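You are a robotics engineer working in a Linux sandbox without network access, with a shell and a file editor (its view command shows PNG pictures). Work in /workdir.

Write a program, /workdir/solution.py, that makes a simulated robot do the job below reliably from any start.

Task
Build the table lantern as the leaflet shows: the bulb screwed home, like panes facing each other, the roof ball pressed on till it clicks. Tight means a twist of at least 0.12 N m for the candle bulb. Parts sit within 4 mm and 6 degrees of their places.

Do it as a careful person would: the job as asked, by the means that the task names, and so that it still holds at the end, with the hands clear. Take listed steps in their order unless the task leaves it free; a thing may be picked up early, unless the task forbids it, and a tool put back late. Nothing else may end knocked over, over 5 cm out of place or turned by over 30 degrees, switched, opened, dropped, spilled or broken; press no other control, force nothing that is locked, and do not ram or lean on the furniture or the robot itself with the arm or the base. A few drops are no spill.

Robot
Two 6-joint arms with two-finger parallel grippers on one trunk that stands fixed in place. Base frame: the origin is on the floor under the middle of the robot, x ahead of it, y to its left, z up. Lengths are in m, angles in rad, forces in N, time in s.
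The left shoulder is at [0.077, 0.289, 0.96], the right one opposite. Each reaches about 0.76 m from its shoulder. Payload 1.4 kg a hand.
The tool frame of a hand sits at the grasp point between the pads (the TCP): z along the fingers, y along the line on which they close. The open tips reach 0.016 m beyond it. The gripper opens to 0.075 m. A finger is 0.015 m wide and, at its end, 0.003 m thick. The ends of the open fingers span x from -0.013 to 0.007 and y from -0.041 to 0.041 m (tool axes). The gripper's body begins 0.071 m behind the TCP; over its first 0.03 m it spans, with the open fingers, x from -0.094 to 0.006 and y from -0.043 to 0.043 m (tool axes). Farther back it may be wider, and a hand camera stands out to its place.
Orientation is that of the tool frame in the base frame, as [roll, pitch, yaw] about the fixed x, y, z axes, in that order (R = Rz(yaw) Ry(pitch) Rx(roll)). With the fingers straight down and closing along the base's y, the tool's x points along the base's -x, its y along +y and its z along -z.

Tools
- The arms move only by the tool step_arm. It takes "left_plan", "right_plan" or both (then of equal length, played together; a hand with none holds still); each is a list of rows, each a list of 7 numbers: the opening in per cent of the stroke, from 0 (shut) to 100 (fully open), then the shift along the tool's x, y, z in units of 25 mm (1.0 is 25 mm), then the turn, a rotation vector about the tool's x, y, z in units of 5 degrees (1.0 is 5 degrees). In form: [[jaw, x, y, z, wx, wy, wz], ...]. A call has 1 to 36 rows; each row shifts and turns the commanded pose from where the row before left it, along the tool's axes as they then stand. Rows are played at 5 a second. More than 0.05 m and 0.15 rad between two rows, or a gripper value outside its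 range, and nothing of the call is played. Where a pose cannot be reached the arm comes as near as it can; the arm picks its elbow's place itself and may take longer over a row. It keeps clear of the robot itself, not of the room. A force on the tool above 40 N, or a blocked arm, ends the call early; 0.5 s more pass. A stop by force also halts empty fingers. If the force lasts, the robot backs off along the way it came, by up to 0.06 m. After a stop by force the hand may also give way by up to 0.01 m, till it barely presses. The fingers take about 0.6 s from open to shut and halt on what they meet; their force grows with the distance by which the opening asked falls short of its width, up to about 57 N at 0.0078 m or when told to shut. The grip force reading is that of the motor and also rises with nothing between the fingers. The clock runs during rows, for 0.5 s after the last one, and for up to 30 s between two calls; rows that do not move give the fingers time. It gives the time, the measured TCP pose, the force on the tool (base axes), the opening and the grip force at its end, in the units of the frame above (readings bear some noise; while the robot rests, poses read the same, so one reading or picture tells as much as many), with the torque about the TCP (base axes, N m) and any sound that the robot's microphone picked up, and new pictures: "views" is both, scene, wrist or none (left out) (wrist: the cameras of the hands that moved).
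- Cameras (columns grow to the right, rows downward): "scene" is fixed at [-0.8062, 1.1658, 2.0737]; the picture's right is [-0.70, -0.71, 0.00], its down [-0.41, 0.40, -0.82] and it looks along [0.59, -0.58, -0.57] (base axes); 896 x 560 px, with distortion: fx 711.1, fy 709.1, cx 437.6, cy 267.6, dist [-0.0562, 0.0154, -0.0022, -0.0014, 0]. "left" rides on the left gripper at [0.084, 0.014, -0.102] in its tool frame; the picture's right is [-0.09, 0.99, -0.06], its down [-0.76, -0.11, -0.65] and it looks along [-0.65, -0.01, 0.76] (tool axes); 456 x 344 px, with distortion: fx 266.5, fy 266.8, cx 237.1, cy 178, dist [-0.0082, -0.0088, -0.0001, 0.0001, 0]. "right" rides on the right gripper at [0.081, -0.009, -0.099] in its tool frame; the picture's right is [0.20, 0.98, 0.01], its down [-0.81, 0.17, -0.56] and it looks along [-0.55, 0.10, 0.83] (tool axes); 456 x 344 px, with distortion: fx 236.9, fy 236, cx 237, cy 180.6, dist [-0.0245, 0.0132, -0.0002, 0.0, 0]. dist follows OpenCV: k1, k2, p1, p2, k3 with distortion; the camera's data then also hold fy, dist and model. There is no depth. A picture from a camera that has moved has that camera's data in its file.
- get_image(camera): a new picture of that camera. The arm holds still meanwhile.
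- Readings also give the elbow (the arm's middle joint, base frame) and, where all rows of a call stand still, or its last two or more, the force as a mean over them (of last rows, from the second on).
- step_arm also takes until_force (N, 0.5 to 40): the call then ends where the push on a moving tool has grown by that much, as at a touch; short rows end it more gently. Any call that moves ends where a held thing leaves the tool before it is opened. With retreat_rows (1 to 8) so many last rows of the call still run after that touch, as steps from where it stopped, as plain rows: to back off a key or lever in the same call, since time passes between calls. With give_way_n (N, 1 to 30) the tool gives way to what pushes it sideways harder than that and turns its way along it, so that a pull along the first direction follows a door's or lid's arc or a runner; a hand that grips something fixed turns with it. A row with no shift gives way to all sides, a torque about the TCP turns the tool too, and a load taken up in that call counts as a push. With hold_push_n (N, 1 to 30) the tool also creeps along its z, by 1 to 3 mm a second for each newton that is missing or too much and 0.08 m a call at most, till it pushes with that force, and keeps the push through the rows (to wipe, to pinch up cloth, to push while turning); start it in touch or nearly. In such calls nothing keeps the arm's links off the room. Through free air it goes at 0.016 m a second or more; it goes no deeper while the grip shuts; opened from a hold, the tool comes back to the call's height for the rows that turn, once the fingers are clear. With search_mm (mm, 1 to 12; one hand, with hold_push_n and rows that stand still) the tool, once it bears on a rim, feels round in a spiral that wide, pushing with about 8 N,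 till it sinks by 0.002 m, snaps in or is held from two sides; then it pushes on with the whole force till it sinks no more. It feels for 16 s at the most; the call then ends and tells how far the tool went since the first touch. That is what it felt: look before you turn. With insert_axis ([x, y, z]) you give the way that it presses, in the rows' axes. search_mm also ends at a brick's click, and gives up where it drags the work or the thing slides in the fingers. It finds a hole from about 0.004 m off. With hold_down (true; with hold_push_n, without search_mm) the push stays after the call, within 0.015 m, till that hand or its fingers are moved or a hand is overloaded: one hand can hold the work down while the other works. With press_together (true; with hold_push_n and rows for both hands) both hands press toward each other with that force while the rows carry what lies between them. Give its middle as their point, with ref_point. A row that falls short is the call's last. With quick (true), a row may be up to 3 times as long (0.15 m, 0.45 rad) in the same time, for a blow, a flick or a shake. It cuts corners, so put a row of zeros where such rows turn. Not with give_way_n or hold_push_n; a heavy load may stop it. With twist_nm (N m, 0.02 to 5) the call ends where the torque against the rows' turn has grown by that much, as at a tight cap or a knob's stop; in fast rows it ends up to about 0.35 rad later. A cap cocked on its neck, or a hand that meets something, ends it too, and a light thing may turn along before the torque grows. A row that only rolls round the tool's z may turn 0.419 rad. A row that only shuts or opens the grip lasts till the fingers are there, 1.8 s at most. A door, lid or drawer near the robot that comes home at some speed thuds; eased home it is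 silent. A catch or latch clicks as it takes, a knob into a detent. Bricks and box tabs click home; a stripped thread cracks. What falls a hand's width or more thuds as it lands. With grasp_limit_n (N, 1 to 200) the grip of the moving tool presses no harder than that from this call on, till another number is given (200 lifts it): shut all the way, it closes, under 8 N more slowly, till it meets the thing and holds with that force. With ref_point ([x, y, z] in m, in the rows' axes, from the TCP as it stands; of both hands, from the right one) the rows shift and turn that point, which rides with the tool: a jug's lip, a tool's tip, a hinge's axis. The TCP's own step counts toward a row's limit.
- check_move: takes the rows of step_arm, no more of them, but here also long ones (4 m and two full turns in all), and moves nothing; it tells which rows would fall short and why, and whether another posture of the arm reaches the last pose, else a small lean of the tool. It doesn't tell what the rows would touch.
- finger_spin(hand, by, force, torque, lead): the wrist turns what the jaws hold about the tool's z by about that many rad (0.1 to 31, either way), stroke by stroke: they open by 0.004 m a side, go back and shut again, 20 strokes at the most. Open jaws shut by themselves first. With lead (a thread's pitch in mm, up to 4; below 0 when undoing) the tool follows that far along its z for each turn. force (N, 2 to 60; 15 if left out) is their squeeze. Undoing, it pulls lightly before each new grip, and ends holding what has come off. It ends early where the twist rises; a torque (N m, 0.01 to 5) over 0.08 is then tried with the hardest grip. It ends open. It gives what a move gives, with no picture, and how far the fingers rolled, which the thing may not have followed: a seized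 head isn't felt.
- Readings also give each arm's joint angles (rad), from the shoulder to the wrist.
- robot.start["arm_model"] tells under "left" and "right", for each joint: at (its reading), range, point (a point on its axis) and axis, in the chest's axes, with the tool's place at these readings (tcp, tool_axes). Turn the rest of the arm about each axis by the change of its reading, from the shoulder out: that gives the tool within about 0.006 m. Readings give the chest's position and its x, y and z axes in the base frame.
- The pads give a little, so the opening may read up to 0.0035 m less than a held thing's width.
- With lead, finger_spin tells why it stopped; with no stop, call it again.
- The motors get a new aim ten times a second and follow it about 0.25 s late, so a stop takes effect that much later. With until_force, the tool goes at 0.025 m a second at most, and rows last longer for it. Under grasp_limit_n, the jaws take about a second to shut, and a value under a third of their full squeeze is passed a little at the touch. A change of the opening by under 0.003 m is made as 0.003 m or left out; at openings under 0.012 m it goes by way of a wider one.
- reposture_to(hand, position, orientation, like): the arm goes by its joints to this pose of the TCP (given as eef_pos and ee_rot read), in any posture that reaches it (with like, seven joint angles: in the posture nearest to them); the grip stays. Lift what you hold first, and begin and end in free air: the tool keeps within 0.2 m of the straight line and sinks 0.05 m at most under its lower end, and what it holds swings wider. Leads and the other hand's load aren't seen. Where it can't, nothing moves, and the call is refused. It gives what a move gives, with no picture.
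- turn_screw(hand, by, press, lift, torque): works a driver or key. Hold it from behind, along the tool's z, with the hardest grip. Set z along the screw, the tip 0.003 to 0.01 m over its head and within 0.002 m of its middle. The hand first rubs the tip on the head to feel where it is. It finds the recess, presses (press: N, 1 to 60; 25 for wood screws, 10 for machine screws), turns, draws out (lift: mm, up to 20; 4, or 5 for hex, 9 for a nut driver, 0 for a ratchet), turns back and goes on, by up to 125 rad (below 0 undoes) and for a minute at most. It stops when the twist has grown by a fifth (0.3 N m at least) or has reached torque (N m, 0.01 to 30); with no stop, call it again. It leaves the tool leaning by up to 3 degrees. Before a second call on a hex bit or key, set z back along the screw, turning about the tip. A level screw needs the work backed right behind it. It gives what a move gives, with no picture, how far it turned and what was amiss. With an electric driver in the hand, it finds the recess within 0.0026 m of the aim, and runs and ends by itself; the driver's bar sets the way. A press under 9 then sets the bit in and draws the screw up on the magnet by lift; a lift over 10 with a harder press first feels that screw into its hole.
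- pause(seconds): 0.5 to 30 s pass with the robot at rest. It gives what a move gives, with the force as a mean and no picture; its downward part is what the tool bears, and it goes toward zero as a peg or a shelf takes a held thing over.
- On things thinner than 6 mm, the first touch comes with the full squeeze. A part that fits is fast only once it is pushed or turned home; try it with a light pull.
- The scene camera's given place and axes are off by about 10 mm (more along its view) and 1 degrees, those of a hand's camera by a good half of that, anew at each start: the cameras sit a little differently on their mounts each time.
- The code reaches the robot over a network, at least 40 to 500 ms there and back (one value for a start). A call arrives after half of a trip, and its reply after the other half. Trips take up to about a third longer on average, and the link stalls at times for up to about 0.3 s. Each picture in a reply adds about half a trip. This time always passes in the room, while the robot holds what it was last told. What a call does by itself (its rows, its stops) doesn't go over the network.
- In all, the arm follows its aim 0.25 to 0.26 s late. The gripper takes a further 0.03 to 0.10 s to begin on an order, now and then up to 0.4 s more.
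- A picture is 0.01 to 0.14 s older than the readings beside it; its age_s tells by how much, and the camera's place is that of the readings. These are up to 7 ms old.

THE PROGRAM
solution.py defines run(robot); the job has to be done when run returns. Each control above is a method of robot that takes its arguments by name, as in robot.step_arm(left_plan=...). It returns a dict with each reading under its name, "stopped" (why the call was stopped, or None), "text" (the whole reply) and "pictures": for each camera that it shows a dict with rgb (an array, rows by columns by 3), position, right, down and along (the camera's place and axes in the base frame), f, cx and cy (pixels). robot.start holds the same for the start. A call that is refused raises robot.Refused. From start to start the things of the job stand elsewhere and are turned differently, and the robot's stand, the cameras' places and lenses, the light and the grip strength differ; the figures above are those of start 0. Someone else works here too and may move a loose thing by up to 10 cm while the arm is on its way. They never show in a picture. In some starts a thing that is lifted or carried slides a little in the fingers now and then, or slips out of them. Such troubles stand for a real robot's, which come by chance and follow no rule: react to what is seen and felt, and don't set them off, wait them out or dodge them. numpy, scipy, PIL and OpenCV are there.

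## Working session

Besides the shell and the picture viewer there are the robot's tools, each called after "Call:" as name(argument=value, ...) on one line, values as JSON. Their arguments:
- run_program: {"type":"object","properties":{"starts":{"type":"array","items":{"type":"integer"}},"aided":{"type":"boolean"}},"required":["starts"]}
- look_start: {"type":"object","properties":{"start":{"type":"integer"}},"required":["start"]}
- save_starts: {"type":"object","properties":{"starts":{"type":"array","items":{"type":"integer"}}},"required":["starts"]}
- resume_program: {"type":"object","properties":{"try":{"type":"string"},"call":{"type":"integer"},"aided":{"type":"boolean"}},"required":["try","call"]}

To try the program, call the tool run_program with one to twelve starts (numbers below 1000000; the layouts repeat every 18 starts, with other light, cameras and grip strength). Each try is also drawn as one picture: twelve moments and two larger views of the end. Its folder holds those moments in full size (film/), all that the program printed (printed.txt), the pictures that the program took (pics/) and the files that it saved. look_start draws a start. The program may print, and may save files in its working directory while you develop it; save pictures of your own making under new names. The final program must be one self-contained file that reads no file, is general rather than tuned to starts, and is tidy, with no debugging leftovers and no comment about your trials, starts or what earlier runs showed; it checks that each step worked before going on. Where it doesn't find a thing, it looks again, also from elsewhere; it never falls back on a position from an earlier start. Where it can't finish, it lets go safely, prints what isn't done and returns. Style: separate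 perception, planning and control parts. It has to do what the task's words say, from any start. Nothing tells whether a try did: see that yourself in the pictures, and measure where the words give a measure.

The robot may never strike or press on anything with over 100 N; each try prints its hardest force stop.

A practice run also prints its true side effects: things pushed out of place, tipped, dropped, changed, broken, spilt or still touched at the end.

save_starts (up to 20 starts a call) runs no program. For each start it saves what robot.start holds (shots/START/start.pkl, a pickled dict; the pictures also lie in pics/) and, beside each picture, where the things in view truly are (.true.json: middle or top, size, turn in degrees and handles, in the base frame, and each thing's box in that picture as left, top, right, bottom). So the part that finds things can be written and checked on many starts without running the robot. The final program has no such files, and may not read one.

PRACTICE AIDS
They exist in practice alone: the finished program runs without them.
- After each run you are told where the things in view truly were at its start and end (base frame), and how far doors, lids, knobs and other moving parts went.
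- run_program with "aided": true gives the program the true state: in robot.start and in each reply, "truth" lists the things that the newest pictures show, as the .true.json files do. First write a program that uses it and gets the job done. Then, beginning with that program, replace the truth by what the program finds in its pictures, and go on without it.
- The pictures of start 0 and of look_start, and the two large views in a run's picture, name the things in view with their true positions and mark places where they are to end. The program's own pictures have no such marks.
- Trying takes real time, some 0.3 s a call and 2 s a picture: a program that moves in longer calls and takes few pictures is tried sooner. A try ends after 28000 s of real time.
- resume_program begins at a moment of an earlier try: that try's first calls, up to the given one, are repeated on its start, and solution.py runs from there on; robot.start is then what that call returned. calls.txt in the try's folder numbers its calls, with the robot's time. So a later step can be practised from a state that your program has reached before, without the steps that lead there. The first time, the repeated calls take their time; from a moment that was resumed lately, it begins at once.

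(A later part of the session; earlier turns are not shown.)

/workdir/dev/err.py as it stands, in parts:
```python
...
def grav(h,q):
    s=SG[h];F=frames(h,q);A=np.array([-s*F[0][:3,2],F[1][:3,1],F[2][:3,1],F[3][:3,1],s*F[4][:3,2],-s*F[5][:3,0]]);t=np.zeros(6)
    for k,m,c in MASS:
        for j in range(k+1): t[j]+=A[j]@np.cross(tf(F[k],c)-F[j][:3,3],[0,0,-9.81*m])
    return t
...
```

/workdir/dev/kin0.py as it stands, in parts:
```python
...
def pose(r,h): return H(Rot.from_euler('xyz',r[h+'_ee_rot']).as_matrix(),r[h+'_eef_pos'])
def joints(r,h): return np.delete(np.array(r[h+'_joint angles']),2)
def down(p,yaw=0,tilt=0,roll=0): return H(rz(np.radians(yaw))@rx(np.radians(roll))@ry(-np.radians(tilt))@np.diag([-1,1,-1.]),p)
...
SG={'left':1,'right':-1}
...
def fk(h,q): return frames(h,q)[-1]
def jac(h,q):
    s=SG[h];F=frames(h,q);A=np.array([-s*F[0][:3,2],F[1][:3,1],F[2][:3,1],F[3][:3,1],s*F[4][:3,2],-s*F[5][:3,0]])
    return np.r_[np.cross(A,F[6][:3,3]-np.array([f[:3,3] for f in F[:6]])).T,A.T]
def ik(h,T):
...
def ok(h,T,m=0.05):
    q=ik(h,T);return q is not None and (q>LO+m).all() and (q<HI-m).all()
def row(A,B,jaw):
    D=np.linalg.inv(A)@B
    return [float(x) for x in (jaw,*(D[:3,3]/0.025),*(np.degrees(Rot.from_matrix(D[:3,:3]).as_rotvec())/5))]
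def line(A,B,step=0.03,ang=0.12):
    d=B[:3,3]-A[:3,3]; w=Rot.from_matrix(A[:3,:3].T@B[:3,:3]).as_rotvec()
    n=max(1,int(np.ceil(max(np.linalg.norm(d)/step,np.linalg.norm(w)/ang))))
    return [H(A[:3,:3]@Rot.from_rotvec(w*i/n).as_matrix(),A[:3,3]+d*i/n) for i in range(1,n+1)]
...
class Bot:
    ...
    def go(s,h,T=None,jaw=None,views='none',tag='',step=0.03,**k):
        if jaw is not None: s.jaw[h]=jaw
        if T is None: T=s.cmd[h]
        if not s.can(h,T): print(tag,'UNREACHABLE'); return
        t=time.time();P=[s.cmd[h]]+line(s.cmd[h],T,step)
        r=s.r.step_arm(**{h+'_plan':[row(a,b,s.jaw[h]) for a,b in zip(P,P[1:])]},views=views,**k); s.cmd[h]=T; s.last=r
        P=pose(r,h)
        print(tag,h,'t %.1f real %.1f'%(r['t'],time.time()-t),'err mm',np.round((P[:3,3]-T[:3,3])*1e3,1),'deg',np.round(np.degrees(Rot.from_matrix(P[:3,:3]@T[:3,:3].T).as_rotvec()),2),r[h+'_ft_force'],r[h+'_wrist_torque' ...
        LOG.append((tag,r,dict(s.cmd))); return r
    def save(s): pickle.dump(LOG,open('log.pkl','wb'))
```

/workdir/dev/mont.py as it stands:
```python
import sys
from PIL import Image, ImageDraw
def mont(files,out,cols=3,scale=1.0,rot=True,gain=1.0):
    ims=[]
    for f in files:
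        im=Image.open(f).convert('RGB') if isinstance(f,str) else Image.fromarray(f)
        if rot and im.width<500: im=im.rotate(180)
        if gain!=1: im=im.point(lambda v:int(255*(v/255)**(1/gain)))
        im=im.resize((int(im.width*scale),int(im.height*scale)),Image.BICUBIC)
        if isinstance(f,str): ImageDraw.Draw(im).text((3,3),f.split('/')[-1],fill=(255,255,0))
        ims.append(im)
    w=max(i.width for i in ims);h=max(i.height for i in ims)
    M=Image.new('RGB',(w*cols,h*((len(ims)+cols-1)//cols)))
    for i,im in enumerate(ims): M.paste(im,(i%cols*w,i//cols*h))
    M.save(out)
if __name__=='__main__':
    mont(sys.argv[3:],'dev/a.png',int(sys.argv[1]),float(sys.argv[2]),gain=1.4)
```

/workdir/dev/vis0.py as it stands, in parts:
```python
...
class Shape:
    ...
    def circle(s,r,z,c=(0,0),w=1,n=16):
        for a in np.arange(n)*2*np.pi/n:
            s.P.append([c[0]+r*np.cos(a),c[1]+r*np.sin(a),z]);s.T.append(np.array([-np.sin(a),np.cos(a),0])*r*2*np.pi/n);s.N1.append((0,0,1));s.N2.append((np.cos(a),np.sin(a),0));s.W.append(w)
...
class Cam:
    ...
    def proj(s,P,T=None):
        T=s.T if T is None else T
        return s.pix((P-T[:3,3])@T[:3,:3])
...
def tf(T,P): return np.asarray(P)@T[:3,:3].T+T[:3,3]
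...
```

```bash
cd /workdir
cat > dev/fr.py <<'E'
from err import *
from PIL import Image, ImageDraw
im=Image.new('RGB',(1500,960),'white');d=ImageDraw.Draw(im);k=0
for run in ('004_start3','004_start10'):
    L=pickle.load(open(f'runs/{run}/log.pkl','rb'))
    for h in SG:
        E=[];Tq=[];V=[];Gq=[]
        for a,b in zip(L[2:],L[3:]):
            if np.allclose(a[2][h],b[2][h]): continue
            P=[a[2][h]]+line(a[2][h],b[2][h]);qc=ik(h,P[-1]);v=qc-ik(h,P[-2]);q=joints(b[1],h);E.append(qc-q);V.append(v);Gq.append(grav(h,q))
            Tq.append(jac(h,q).T@np.r_[b[1][h+'_ft_force'],b[1][h+'_wrist_torque']])
        E,Tq,V,Gq=map(np.array,(E,Tq,V,Gq))
        for j in range(6):
            x0,y0=j*250+125,k*240+120;d.rectangle([x0-120,y0-115,x0+120,y0+115],outline='gray');d.line([x0-120,y0,x0+120,y0],'gray');d.line([x0,y0-115,x0,y0+115],'gray')
            for e,v in zip(E[:,j],V[:,j]):
                x=x0+np.sign(v)*np.sqrt(abs(v))*300;y=y0-e*7000;d.ellipse([x-2,y-2,x+2,y+2],'blue')
            c=np.linalg.lstsq(np.c_[E[:,j],np.ones(len(E))],Tq[:,j],rcond=None)[0];f=np.linalg.lstsq(np.c_[np.sign(V[:,j]),np.ones(len(E)),np.sign(V[:,j])*(abs(Gq[:,j])-abs(Gq[:,j]).mean())],E[:,j],rcond=None)
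            print(run,h,j,'kp',np.round(c,2),'res',np.round((Tq[:,j]-c[0]*E[:,j]).std(),3),'fric mrad',np.round(f[0]*1e3,1),np.round(np.sqrt(f[1]/len(E))*1e3,1),abs(Gq[:,j]).mean().round(1))
        k+=1
im.save('dev/a.png')
E
python dev/fr.py
```

```text
004_start3 left 0 kp [40.82 -0.01] res 0.565 fric mrad [ 2.9 -0.2  0. ] [] 0.0
004_start3 left 1 kp [55.89  0.38] res 0.629 fric mrad [ 8.2 -4.2  0.4] [7.5] 9.1
004_start3 left 2 kp [-127.85    0.61] res 1.653 fric mrad [5.7 4.1 2.3] [8.7] 5.5
004_start3 left 3 kp [36.1   0.17] res 1.595 fric mrad [ 3.3 -3.4 -6. ] [6.3] 0.4
004_start3 left 4 kp [-4.03 -0.02] res 0.134 fric mrad [5.9 1.2 6.8] [3.5] 0.2
004_start3 left 5 kp [-2.82  0.01] res 0.235 fric mrad [  4.9   1.9 -89.1] [3.3] 0.0
004_start3 right 0 kp [-63.38  -0.11] res 0.444 fric mrad [2.6 0.3 0. ] [] 0.0
004_start3 right 1 kp [48.03  0.07] res 0.615 fric mrad [9.3 3.3 1. ] [6.1] 8.8
004_start3 right 2 kp [-135.53   -0.35] res 1.428 fric mrad [ 7.2 -4.7  3.5] [6.8] 5.6
004_start3 right 3 kp [152.46  -0.11] res 1.22 fric mrad [3.4 0.9 2.7] [5.] 0.5
004_start3 right 4 kp [1.05 0.01] res 0.122 fric mrad [ 4.7 -1.1 16.5] [4.1] 0.1
004_start3 right 5 kp [-9.89  0.06] res 0.208 fric mrad [ 4.2 -1.9 95.5] [2.7] 0.0
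004_start10 left 0 kp [-33.83   0.03] res 0.594 fric mrad [4.  2.1 0. ] [] 0.0
004_start10 left 1 kp [44.21  0.19] res 0.539 fric mrad [11.9 -3.4  1.5] [7.] 9.5
004_start10 left 2 kp [-115.51   -0.06] res 1.39 fric mrad [9.4 1.3 1.7] [8.2] 5.6
004_start10 left 3 kp [117.11  -0.13] res 1.224 fric mrad [ 4.6 -1.4  3.5] [6.5] 0.5
004_start10 left 4 kp [-3.47 -0.01] res 0.151 fric mrad [ 3.1  2.5 11.5] [4.5] 0.1
004_start10 left 5 kp [-3.57  0.01] res 0.237 fric mrad [ 5.6  0.8 15.5] [3.2] 0.0
004_start10 right 0 kp [-72.17  -0.16] res 0.644 fric mrad [3.3 0.1 0. ] [] 0.0
004_start10 right 1 kp [41.36  0.35] res 0.705 fric mrad [ 9.4 -3.7  1.7] [7.3] 9.9
004_start10 right 2 kp [-97.92   0.2 ] res 1.518 fric mrad [8.2 0.6 7.3] [7.7] 5.6
004_start10 right 3 kp [65.94  0.18] res 1.468 fric mrad [ 5.4 -2.8  3.4] [5.7] 0.6
004_start10 right 4 kp [-2.82  0.01] res 0.132 fric mrad [ 5.4 -1.6 -6.1] [5.] 0.2
004_start10 right 5 kp [8.2  0.04] res 0.21 fric mrad [ 4.6  1.7 22.3] [3.4] 0.0
```

View /workdir/dev/a.png

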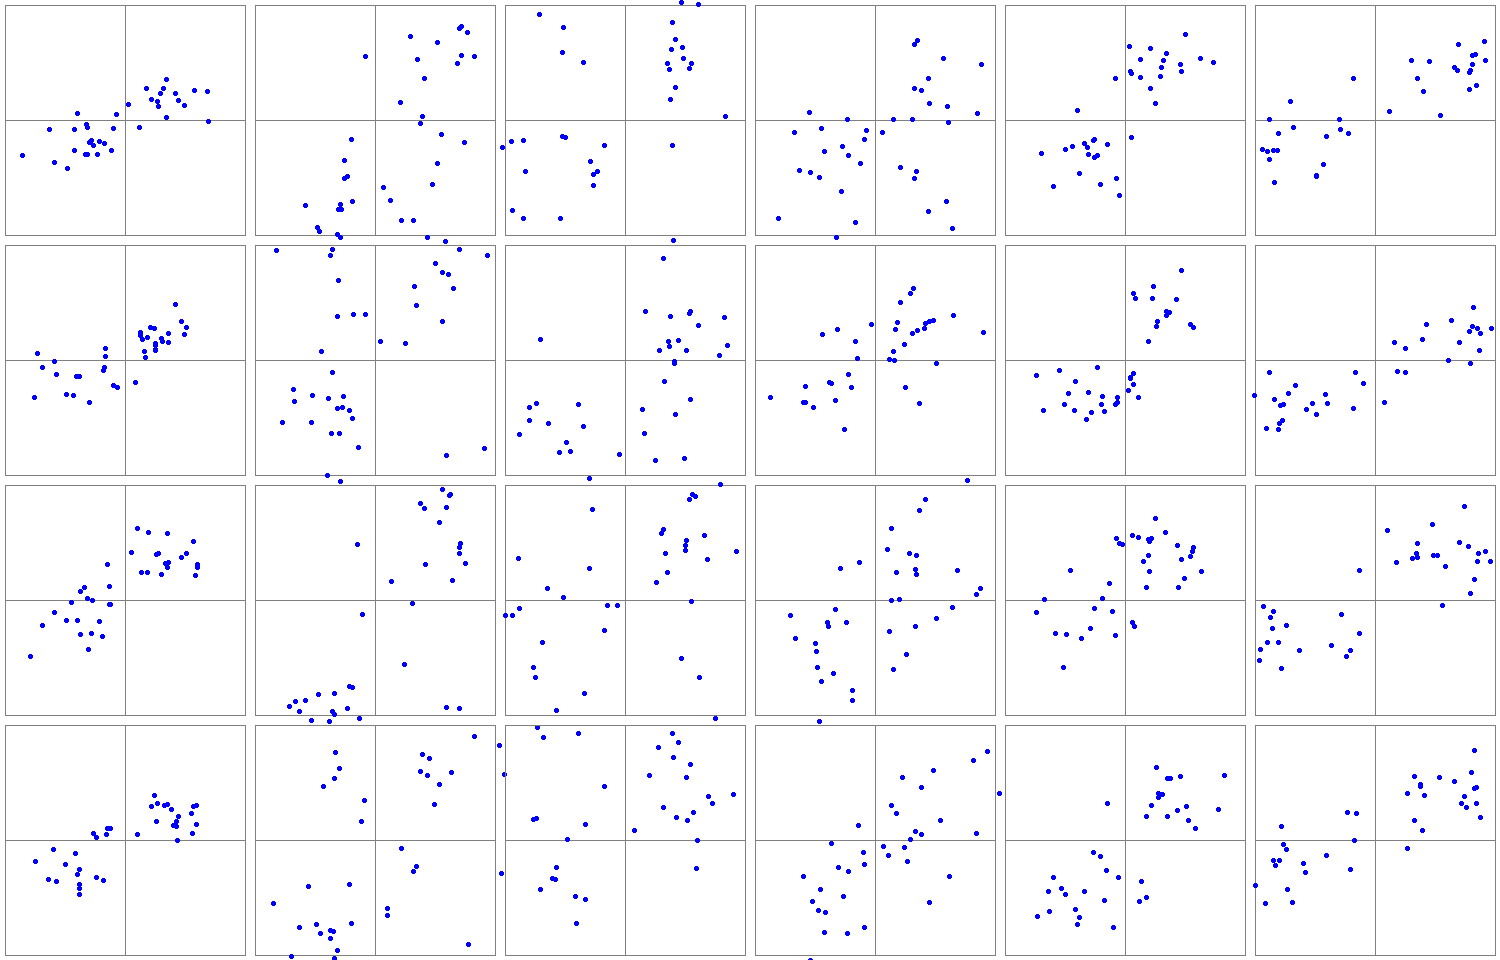

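```bash
cd /workdir; sed -i "s/^        print(tag,h,'t %.1f/        say(tag,h,'t %.1f/" dev/kin0.py; cat >> dev/kin0.py <<'E'
def say(*a):
    with open('log.txt','a') as f: print(*a,file=f)
def fine(r,h):
    q=joints(r,h);J=jac(h,q)[:3]/1e-4;e=(np.array(r[h+'_eef_pos'])-fk(h,q)[:3,3])/1e-4
    return q+np.linalg.solve(J.T@J+np.eye(6)/3e-4**2,J.T@e)
E
cat dev/kin0.py > solution.py; cat >> solution.py <<'E'
def run(robot):
    b=Bot(robot);rng=np.random.default_rng(1)
    b.go('left',down([0.50,0.2,0.96],-20,20)); b.go('right',down([0.42,-0.3,0.93],40,0),views='both',tag='park')
    Q={h:ik(h,b.cmd[h]) for h in SG};rec=[]
    def play(tag,D):
        plan={}
        for h in SG:
            P=[b.cmd[h]]+[fk(h,Q[h]+d) for d in D];plan[h+'_plan']=[row(x,y,100) for x,y in zip(P,P[1:])];b.cmd[h]=P[-1]
        r=robot.step_arm(**plan);rec.append((tag,D[-1],{h:(fine(r,h)-Q[h],r[h+'_ft_force'],r[h+'_wrist_torque']) for h in SG}))
    sg=np.array([1,-1,1,-1,1,1.])
    for v in [*range(0,30,2),*range(30,-30,-2),*range(-30,31,2)]: play('stair',[sg*v*1e-3])
    x=sg*0.03
    for k in range(24):
        y=rng.uniform(-0.04,0.04,6)*[1,.6,.6,1,1,1];play('ramp',[x+(y-x)*np.sin(t*np.pi/2) for t in np.arange(1,7)/6]);x=y
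    for k in range(12):
        y=rng.uniform(-0.03,0.03,6)*[1,.6,.6,1,1,1];A=np.array([6,-20,20,-12,12,12])*1e-3
        play('dither',[y+A*a for a in np.repeat([1,-.85,.7,-.55,.4,-.25,0],2)])
    pickle.dump(rec,open('rec.pkl','wb'))
    b.go('right',down([0.36,-0.15,0.95],60,10))
    b.go('left',down([0.36,0.12,0.95],0,10))
    b.go('right',down([0.36,-0.05,1.03],80,30),views='wrist',tag='mut')
    for yaw,jaw in ((0,0),(-30,100),(-60,100),(-90,100),(-90,0),(-130,100),(30,100),(70,100),(70,0)):
        b.go('left',down([0.36,0.12,0.94],yaw,0),jaw=jaw);b.go('right',views='wrist',tag='mut')
    b.save()
E
```

```text
(no output)
```

Call:
run_program(starts=[15], aided=true)

```text
start 15: the program ran to its end; ended at 205 s after 135 calls; force stops 0; side effects: none; picture: runs/005_start15/film.png
truly, at the start (base frame, m): lantern plinth middle [0.51, -0.034, 0.772], turned 160.0 degrees; grooved post middle [0.325, 0.136, 0.825], turned -88.0 degrees; grooved post middle [0.376, 0.138, 0.825], turned 2.0 degrees; grooved post middle [0.428, 0.14, 0.825], turned -178.0 degrees; grooved post middle [0.479, 0.142, 0.825], turned -88.0 degrees; lantern pane middle [0.406, -0.236, 0.808], turned -88.0 degrees; lantern pane middle [0.502, -0.232, 0.808], turned -88.0 degrees; lantern pane middle [0.457, -0.234, 0.808], turned -88.0 degrees; lantern pane middle [0.541, -0.23, 0.808], turned -88.0 degrees; top frame middle [0.302, 0.001, 0.747], turned -175.0 degrees; copper roof middle [0.299, -0.202, 0.773], turned 24.0 degrees; candle bulb middle [0.257, 0.133, 0.796], turned 92.0 degrees; roof ball middle [0.615, -0.183, 0.751], turned -37.0 degrees; bulb packet middle [0.534, 0.531, 0.758], turned -28.0 degrees; white spares box right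 lid wing middle [0.458, 0.686, 0.742], turned to 0.0 degrees (shut 90.0, open 0.0); glazed ball middle [0.419, -0.48, 0.762], turned -39.0 degrees
truly, at the end (base frame, m): lantern plinth middle [0.51, -0.034, 0.772], turned 160.0 degrees; grooved post middle [0.325, 0.136, 0.825], turned -88.0 degrees; grooved post middle [0.376, 0.138, 0.825], turned 2.0 degrees; grooved post middle [0.428, 0.14, 0.825], turned -178.0 degrees; grooved post middle [0.479, 0.142, 0.825], turned -88.0 degrees; lantern pane middle [0.406, -0.236, 0.808], turned -88.0 degrees; lantern pane middle [0.502, -0.232, 0.808], turned -88.0 degrees; lantern pane middle [0.457, -0.234, 0.808], turned -88.0 degrees; lantern pane middle [0.541, -0.23, 0.808], turned -88.0 degrees; top frame middle [0.302, 0.001, 0.747], turned -175.0 degrees; copper roof middle [0.299, -0.202, 0.773], turned 24.0 degrees; candle bulb middle [0.257, 0.133, 0.796], turned 92.0 degrees; roof ball middle [0.615, -0.183, 0.751], turned -37.0 degrees; leaflet middle [0.741, -0.064, 0.873], turned -89.0 degrees
truly, parts that move: white spares box right lid wing turns from 90 (shut) to 0 (open) degrees: 0 at the start, 0 to 0 on the way, 0 at the end
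```

```bash
cd /workdir; cat > dev/fr2.py <<'E'
from err import *
from PIL import Image, ImageDraw
rec=pickle.load(open('runs/005_start15/rec.pkl','rb'))
im=Image.new('RGB',(1500,720),'white');d=ImageDraw.Draw(im)
for k,h in enumerate(SG):
    C=np.array([r[1] for r in rec]);Q=np.array([r[2][h][0] for r in rec])
    for j in range(6):
        y0=j*120+60;x0=k*750
        for m in (-10,0,10): d.line([x0,y0-m*3,x0+740,y0-m*3],'lightgray')
        d.line([(x0+i*6.5,y0-v*3000) for i,v in enumerate(C[:,j]-Q[:,j])],'blue')
        for i in range(1,len(C)):
            x,y=x0+i*6.5,y0-(C[i,j]-Q[i,j])*3000;dq=Q[i,j]-Q[i-1,j];d.ellipse([x-2,y-2,x+2,y+2],'red' if dq>7e-4 else 'green' if dq<-7e-4 else 'black')
    print(np.round((C-Q)[-12:].mean(0)*1e3,1),np.round((C-Q)[-12:].std(0)*1e3,1))
    for i in range(10,76,8): print(np.round((C-Q)[i]*1e3,1),rec[i][2][h][1:])
im.save('dev/b.png')
E
python dev/fr2.py;python dev/mont.py 4 0.9 $(ls runs/005_start15/pics/*_right.png | tail -10)
```

```text
[ 0.1 -1.3  0.6 -1.  -1.5  0.8] [1.1 3.5 3.5 2.2 2.  1.5]
[ 2.4 -8.5  1.2 -3.3  0.7  0.7] ([1.2, 0.0, 0.8], [-0.04, 0.06, -0.08])
[  1.6 -10.2  -0.9   2.5   0.6   2.7] ([1.3, -0.3, -0.3], [-0.01, -0.02, 0.0])
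[-3.4  5.4 -4.   1.6 -8.4 -9.3] ([-1.3, 0.0, 0.4], [0.03, 0.02, 0.06])
[-4.   9.  -3.8  0.  -3.6 -6.3] ([-6.2, 1.3, -2.1], [0.04, -0.05, 0.02])
[ -6.3   9.1  -5.9   3.9 -10.5  -6.3] ([-3.9, -0.4, -0.8], [0.0, -0.02, 0.07])
[ 0.5  3.3  1.7 -3.7 -4.7  0.7] ([-5.4, 1.1, -2.7], [0.06, -0.01, 0.01])
[  2.3 -10.4   0.3   1.8   4.3   7.7] ([1.7, 1.1, 0.2], [0.0, -0.01, -0.04])
[  1.8 -16.1   4.4  -4.3   0.5   2.7] ([-2.9, 1.5, -2.0], [0.0, -0.07, -0.07])
[  4.  -23.8  14.7 -11.6  -0.6   6.7] ([2.1, 0.0, -0.1], [-0.04, 0.0, -0.07])
[-1.6 -1.6 -3.   3.3  0.5 -0.9] [0.9 2.2 2.  1.9 1.2 1.5]
[ 2.4 -8.7  4.7 -5.7  5.9  7.6] ([3.5, 0.5, 0.1], [0.04, 0.02, 0.03])
[-2.7 -6.1 -3.6  4.3  2.  -3.5] ([3.7, -0.3, 0.3], [0.04, 0.0, -0.01])
[-2.3  7.7 -8.   1.1 -2.2 -0.4] ([-4.1, 0.9, -0.9], [-0.07, -0.03, -0.03])
[-4.  11.5 -9.9  6.3 -4.3 -7.4] ([-2.7, -0.4, -0.2], [-0.02, -0.01, -0.07])
[-1.5  6.6 -3.4  3.7 -3.1 -4.4] ([-3.7, 0.7, -0.5], [-0.07, 0.01, -0.03])
[ 2.9 -1.  -0.7  2.1  0.7  4.6] ([4.3, -0.5, 1.3], [-0.01, 0.03, 0.01])
[ 6.7 -7.7  1.4 -3.   9.8  8.6] ([2.5, -0.1, 0.0], [0.03, 0.02, -0.01])
[  3.8 -10.3   1.    0.    8.8   3.6] ([4.8, 0.0, 1.1], [0.03, 0.06, 0.03])
[  0.7 -10.3   0.6  -3.4   6.8   1.6] ([4.1, 0.8, 0.3], [0.05, -0.02, 0.01])
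```

View /workdir/dev/b.png

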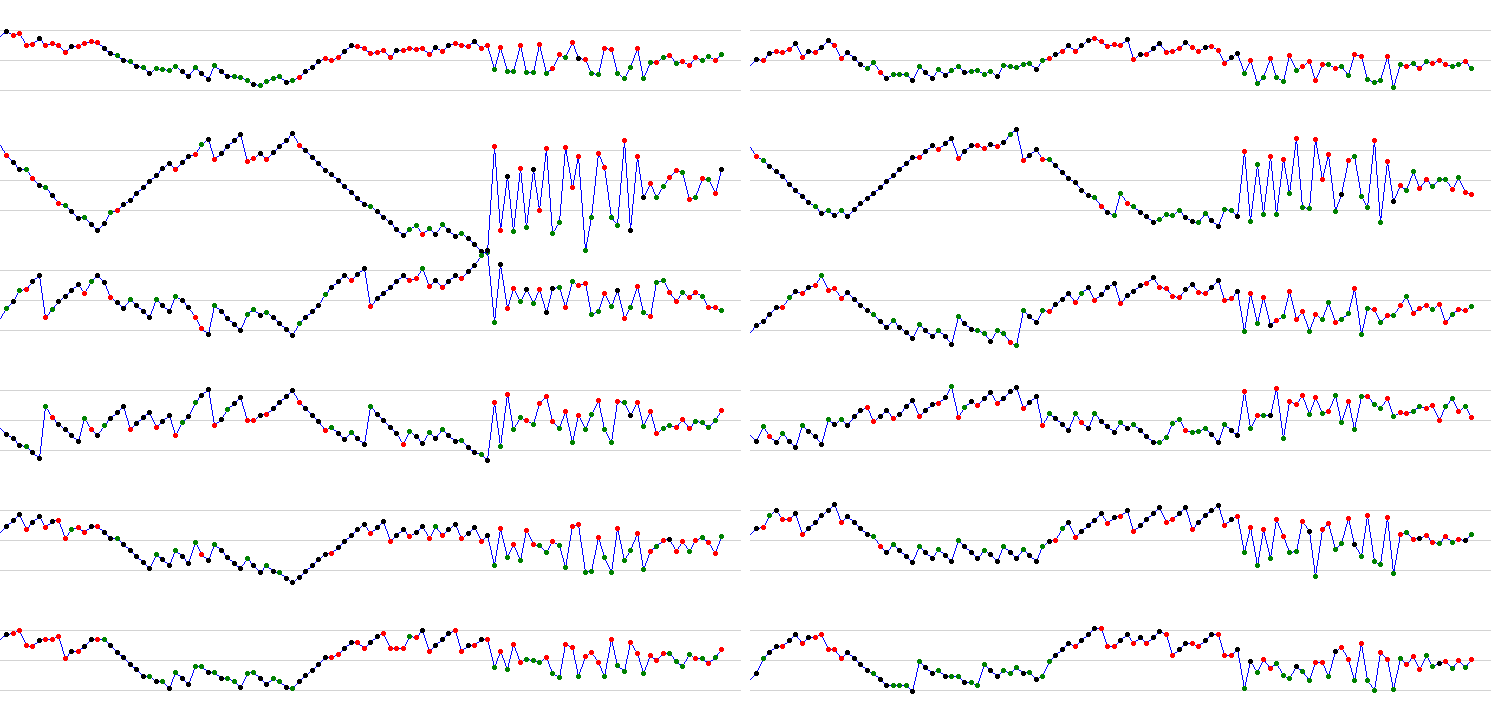

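View /workdir/dev/a.png

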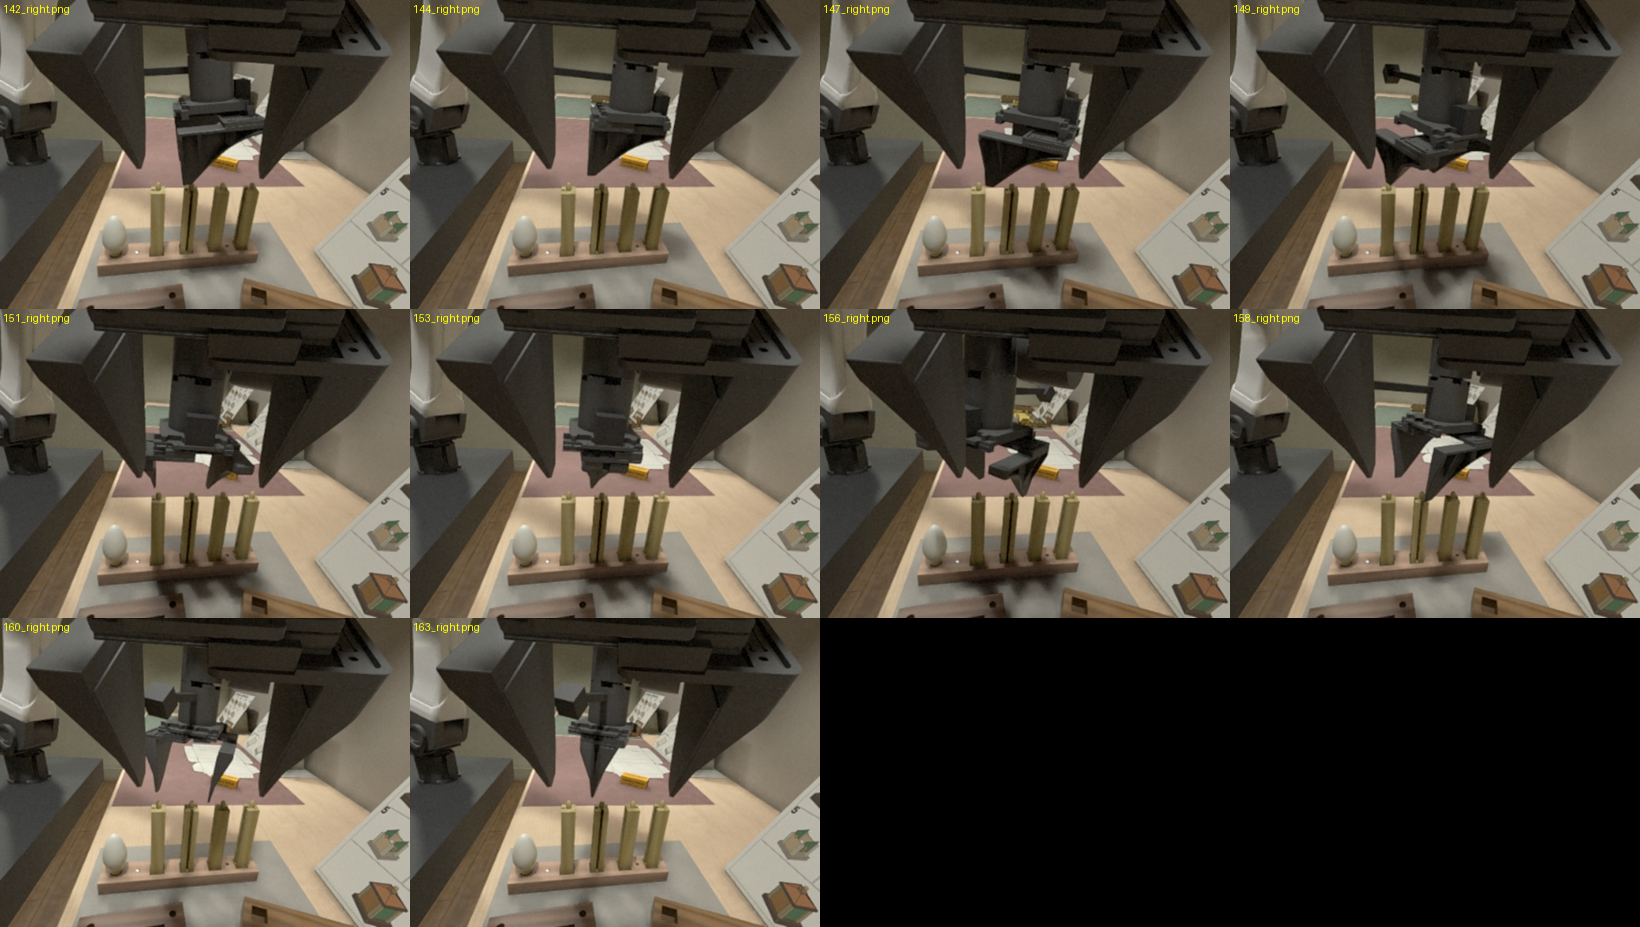

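```bash
cd /workdir
cat > dev/lay.py <<'E'
from kin0 import *
import json
def layout(s):
    th={}
    for c in ['scene','left','right']:
        for t in json.load(open(f'/workdir/shots/{s}/pics/000_{c}.true.json'))['things']:
            if 'size' in t: th.setdefault(t['name'],{})[tuple(t['centre'])]=t
    return {k:list(v.values()) for k,v in th.items()}
def rng_(h,p,z0,z1,yaw,m=0.1):
    t=[t for t in range(-60,95,5) if all(ok(h,down([*p,z],yaw,t),m) for z in (z0,z1))]
    return f'{h[0]}{(yaw+180)%360-180:.0f}:{t[0]}..{t[-1]}' if t else ''
if __name__=='__main__':
  for s in (0,3,5,8,9,12,17):
    L=layout(s);p=L['lantern plinth'][0];sc=p['size'][0]/148;z=p['foot_top_z'][0];c=np.array(p['centre'][:2])
    f=lambda c,a,b,y,n=4:' '.join(x for h in SG for k in range(n) if (x:=rng_(h,c,z+a*sc,z+b*sc,y+360/n*k)))
    print('==',s,c)
    for h in SG: print(' bulb',h,{t:sum(ok(h,down([*c,z+95*sc],y,t),.1) for y in range(-180,180,5))*5 for t in (0,15,30,45)})
    for i in (0,3): t=L['grooved post'][i];print(' pickpost',f(t['centre'][:2],120,160,t['yaw']))
    print(' post',f(c,130,170,p['yaw']))
    P=sorted(L['lantern pane'],key=lambda t:t['centre'][0])
    for t in (P[0],P[3]): print(' pickpane',f(t['centre'][:2],105,140,t['yaw'],2))
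    print(' pane',f(c,135,260,p['yaw']))
    print(' ball',f(c,220,245,p['yaw']))
    t=L['top frame'][0];print(' pickframe',f(t['centre'][:2],15,60,t['yaw']))
    t=L['copper roof'][0];print(' pickroof',f(t['centre'][:2],50,90,t['yaw']))
E
cd dev; python lay.py
```

```text
== 0 [0.515 0.046]
 bulb left {0: np.int64(50), 15: np.int64(175), 30: np.int64(175), 45: np.int64(165)}
 bulb right {0: 0, 15: 0, 30: np.int64(110), 45: np.int64(135)}
 pickpost l-82:-40..80 l8:-30..60 l98:-60..-10 r8:25..90 r98:20..90
 pickpost l-82:-25..80 l8:-10..75 l98:-60..10 r8:50..90 r98:50..90
 post l-87:20..90 l3:20..90 l93:-40..-30 r3:35..90 r93:45..90
 pickpane l-82:35..90 r-82:-60..30 r98:-45..65
 pickpane l-82:55..90 r-82:-60..10 r98:0..60
 pane l-87:40..90 l3:30..90 l93:-40..-30 r3:45..90 r93:55..90
 ball l-87:35..90 l3:30..90 l93:-40..-30 r3:40..90 r93:55..90
 pickframe l-75:-5..70 l15:-25..80 l-165:-60..10 r-75:-60..0 r15:-20..65 r105:-40..80
 pickroof l-73:25..85 r-73:-60..40 r17:-30..50 r107:-60..45
== 3 [ 0.54  -0.011]
 bulb left {0: 0, 15: 0, 30: np.int64(100), 45: np.int64(130)}
 bulb right {0: np.int64(0), 15: 0, 30: np.int64(120), 45: np.int64(140)}
 pickpost l-90:-20..80 l0:-10..80 l90:-60..-10 r0:20..90 r90:20..90
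 pickpost l-90:10..80 l0:10..85 l90:-60..0 r0:50..90 r90:50..90
 post l-82:40..90 l8:35..90 r98:55..85 r-82:-60..-40 r8:30..90
 pickpane l-90:55..90 r-90:-60..35 r90:-50..55
 pickpane r-90:-30..-5
 pane l-82:55..90 l8:50..90 r98:75..85 r8:40..90
 ball l-82:50..90 l8:45..90 r98:75..85 r-82:-60..-60 r8:40..90
 pickframe l-93:-15..80 l-3:-15..80 r-3:-25..80 r87:-25..75
 pickroof l-87:30..90 l3:55..85 l-177:-60..-45 r-87:-60..25 r3:-35..45 r93:-60..55
== 5 [ 0.459 -0.104]
 bulb left {0: 0, 15: 0, 30: np.int64(110), 45: np.int64(135)}
 bulb right {0: np.int64(235), 15: np.int64(225), 30: np.int64(210), 45: np.int64(190)}
 pickpost l-101:-20..80 l-11:-10..80 l79:-60..0 r-11:0..85 r79:5..85 r169:-60..-5
 pickpost l-101:15..80 l-11:10..85 l79:-60..0 r-11:25..90 r79:25..90
 post l-99:40..90 l-9:30..90 r-9:0..85 r81:0..90
 pickpane l-101:60..90 r-101:-60..30 r79:-60..50
 pickpane r79:-45..55 r-101:-60..40
 pane l-99:55..90 l-9:40..90 r-9:15..85 r81:20..90
 ball l-99:50..90 l-9:40..90 r-9:15..90 r81:15..90
 pickframe l-103:-15..80 l-13:-20..80 r-13:-45..80 r77:-30..65 r167:-60..0
 pickroof l-111:40..90 l-21:50..90 r-111:-60..10 r-21:-55..25 r69:-60..55
== 8 [ 0.507 -0.243]
 bulb left {0: 0, 15: 0, 30: 0, 45: 0}
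 bulb right {0: np.int64(235), 15: np.int64(220), 30: np.int64(210), 45: np.int64(190)}
 pickpost l-76:15..85 l14:25..80 l-166:-60..-10 r-76:-60..15 r14:-15..65 r104:-40..65
 pickpost l-76:30..90 l14:45..90 l-166:-35..-35 r-76:-60..20 r14:5..80 r104:-10..70
 post l-54:60..90 r-54:0..85 r36:5..85 r126:-60..-5
 pickpane r-76:0..85
 pickpane r-76:40..90 r104:-50..-20
 pane l-54:70..90 r-54:30..85 r36:20..85 r126:-60..-15
 ball l-54:65..90 r-54:25..85 r36:15..90 r126:-60..-10
 pickframe l-73:40..90 r-73:-60..55 r17:-40..45 r107:-60..25
 pickroof r15:-30..75 r-75:-35..80
== 9 [ 0.577 -0.008]
 bulb left {0: 0, 15: 0, 30: np.int64(35), 45: np.int64(110)}
 bulb right {0: 0, 15: 0, 30: np.int64(60), 45: np.int64(115)}
 pickpost l-47:10..85 l43:15..90 r43:65..90
 pickpost l-47:45..90 l43:70..90 r43:65..90
 post l-32:35..90 r-32:60..90 r58:40..90 r148:-55..-45
 pickpane l-137:-20..65 l43:-60..25 r43:-15..70
 pickpane r43:-10..75
 pane l-32:45..90 r-32:75..90 r58:50..90
 ball l-32:45..90 r-32:75..90 r58:45..90
 pickframe l-132:-60..10 l-42:-10..70 l48:-30..80 r48:30..90
 pickroof l-143:-60..55 l-53:-20..65 l37:-60..40 r-53:-60..15 r37:-20..65 r127:-45..75
== 12 [ 0.536 -0.225]
 bulb left {0: 0, 15: 0, 30: 0, 45: 0}
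 bulb right {0: np.int64(185), 15: np.int64(225), 30: np.int64(205), 45: np.int64(185)}
 pickpost l-59:35..90 l31:45..90 r31:40..90
 pickpost l-59:65..90 r31:45..90
 post l-54:60..90 r126:-60..0 r-54:10..85 r36:10..85
 pickpane r31:-30..45
 pickpane r31:-25..70
 pane l-54:70..90 r126:-60..-20 r-54:35..85 r36:20..85
 ball l-54:70..90 r126:-60..-15 r-54:30..85 r36:20..90
 pickframe l-36:0..70 l54:-60..35 l-126:-25..70 r-36:-35..75 r54:-10..65 r144:-60..20
 pickroof l-149:-40..65 l-59:-5..70 l31:-60..35 r-59:-60..15 r31:-40..40 r121:-60..60
== 17 [0.58  0.072]
 bulb left {0: 0, 15: 0, 30: np.int64(110), 45: np.int64(135)}
 bulb right {0: 0, 15: 0, 30: 0, 45: np.int64(75)}
 pickpost l-36:10..85 l54:10..90 r54:80..90
 pickpost l-36:45..90 l54:75..90
 post l-31:30..90 r-31:85..90 r59:50..90
 pickpane l54:-60..10 l-126:5..70 r54:-5..75
 pickpane r54:0..85
 pane l-31:40..90 r-31:90..90 r59:55..90
 ball l-31:35..90 r-31:90..90 r59:55..90
 pickframe l-128:-60..10 l-38:-15..70 l52:-35..80 r52:35..90
 pickroof l-146:-60..30 l-56:-15..65 l34:-50..65 r-56:-60..25 r34:-10..70 r124:-35..75
```

```bash
cd /workdir; cat > dev/fing.py <<'E'
from vis0 import *
from mont import mont
def plane(cam,T,f,a,b,res=0.0002):
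    A,B=np.meshgrid(np.arange(a[0],a[1],res),np.arange(b[0],b[1],res));u=cam.proj(tf(T,f(A.ravel(),B.ravel()))).reshape(*A.shape,2).astype(np.float32)
    im=cv2.remap((255*(cam.rgb/255)**0.5).astype(np.uint8),u[...,0],u[...,1],cv2.INTER_CUBIC)
    for x in np.arange(-0.2,0.2,0.01):
        for y in np.arange(-0.2,0.2,0.01): cv2.circle(im,(round((x-a[0])/res),round((y-b[0])/res)),2,(255,0,0) if abs(x)<1e-5 or abs(y)<1e-5 else (0,255,255),-1)
    return im
ims=[]
for run,h,he in (('004_start3','left',(4.1,-3.8,-5)),('004_start10','right',(-3.6,2.1,8.1))):
    L=pickle.load(open(f'runs/{run}/log.pkl','rb'));E=[e for e in L if e[0]=='cal' and h in e[1]['pictures']]
    cam=Cam(E[0][1]['pictures'][h]);cam.rgb=np.mean([e[1]['pictures'][h]['rgb'] for e in E],0);T=pose(E[0][1],h);cam.T[:3,3]+=T[:3,:3]@he/1e3
    ims.append(plane(cam,T,lambda a,b:np.c_[a*0+0.005,a,b],(-0.06,0.06),(-0.1,0.03)))
L=pickle.load(open('runs/005_start15/log.pkl','rb'));E=[e for e in L if e[0]=='mut']
cam=Cam(E[0][1]['pictures']['right']);cam.rgb=np.mean([e[1]['pictures']['right']['rgb'] for e in E],0)
ims.append(plane(cam,pose(E[0][1],'right'),lambda a,b:np.c_[a*0+0.005,a,b],(-0.075,0.075),(-0.1,0.03),0.00025))
for i in (0,4,9):
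    e=E[i][1];cam=Cam(e['pictures']['right']);T=pose(e,'left')
    ims.append(plane(cam,T,(lambda a,b:np.c_[a,a*0-0.045,b]) if i==0 else (lambda a,b:np.c_[a*0-0.04*(i==4),a,b]),(-0.12,0.12),(-0.2,0.05),0.0004))
mont(ims,'dev/a.png',3,0.9,rot=False)
E
python dev/fing.py
```

```text
(no output)
```

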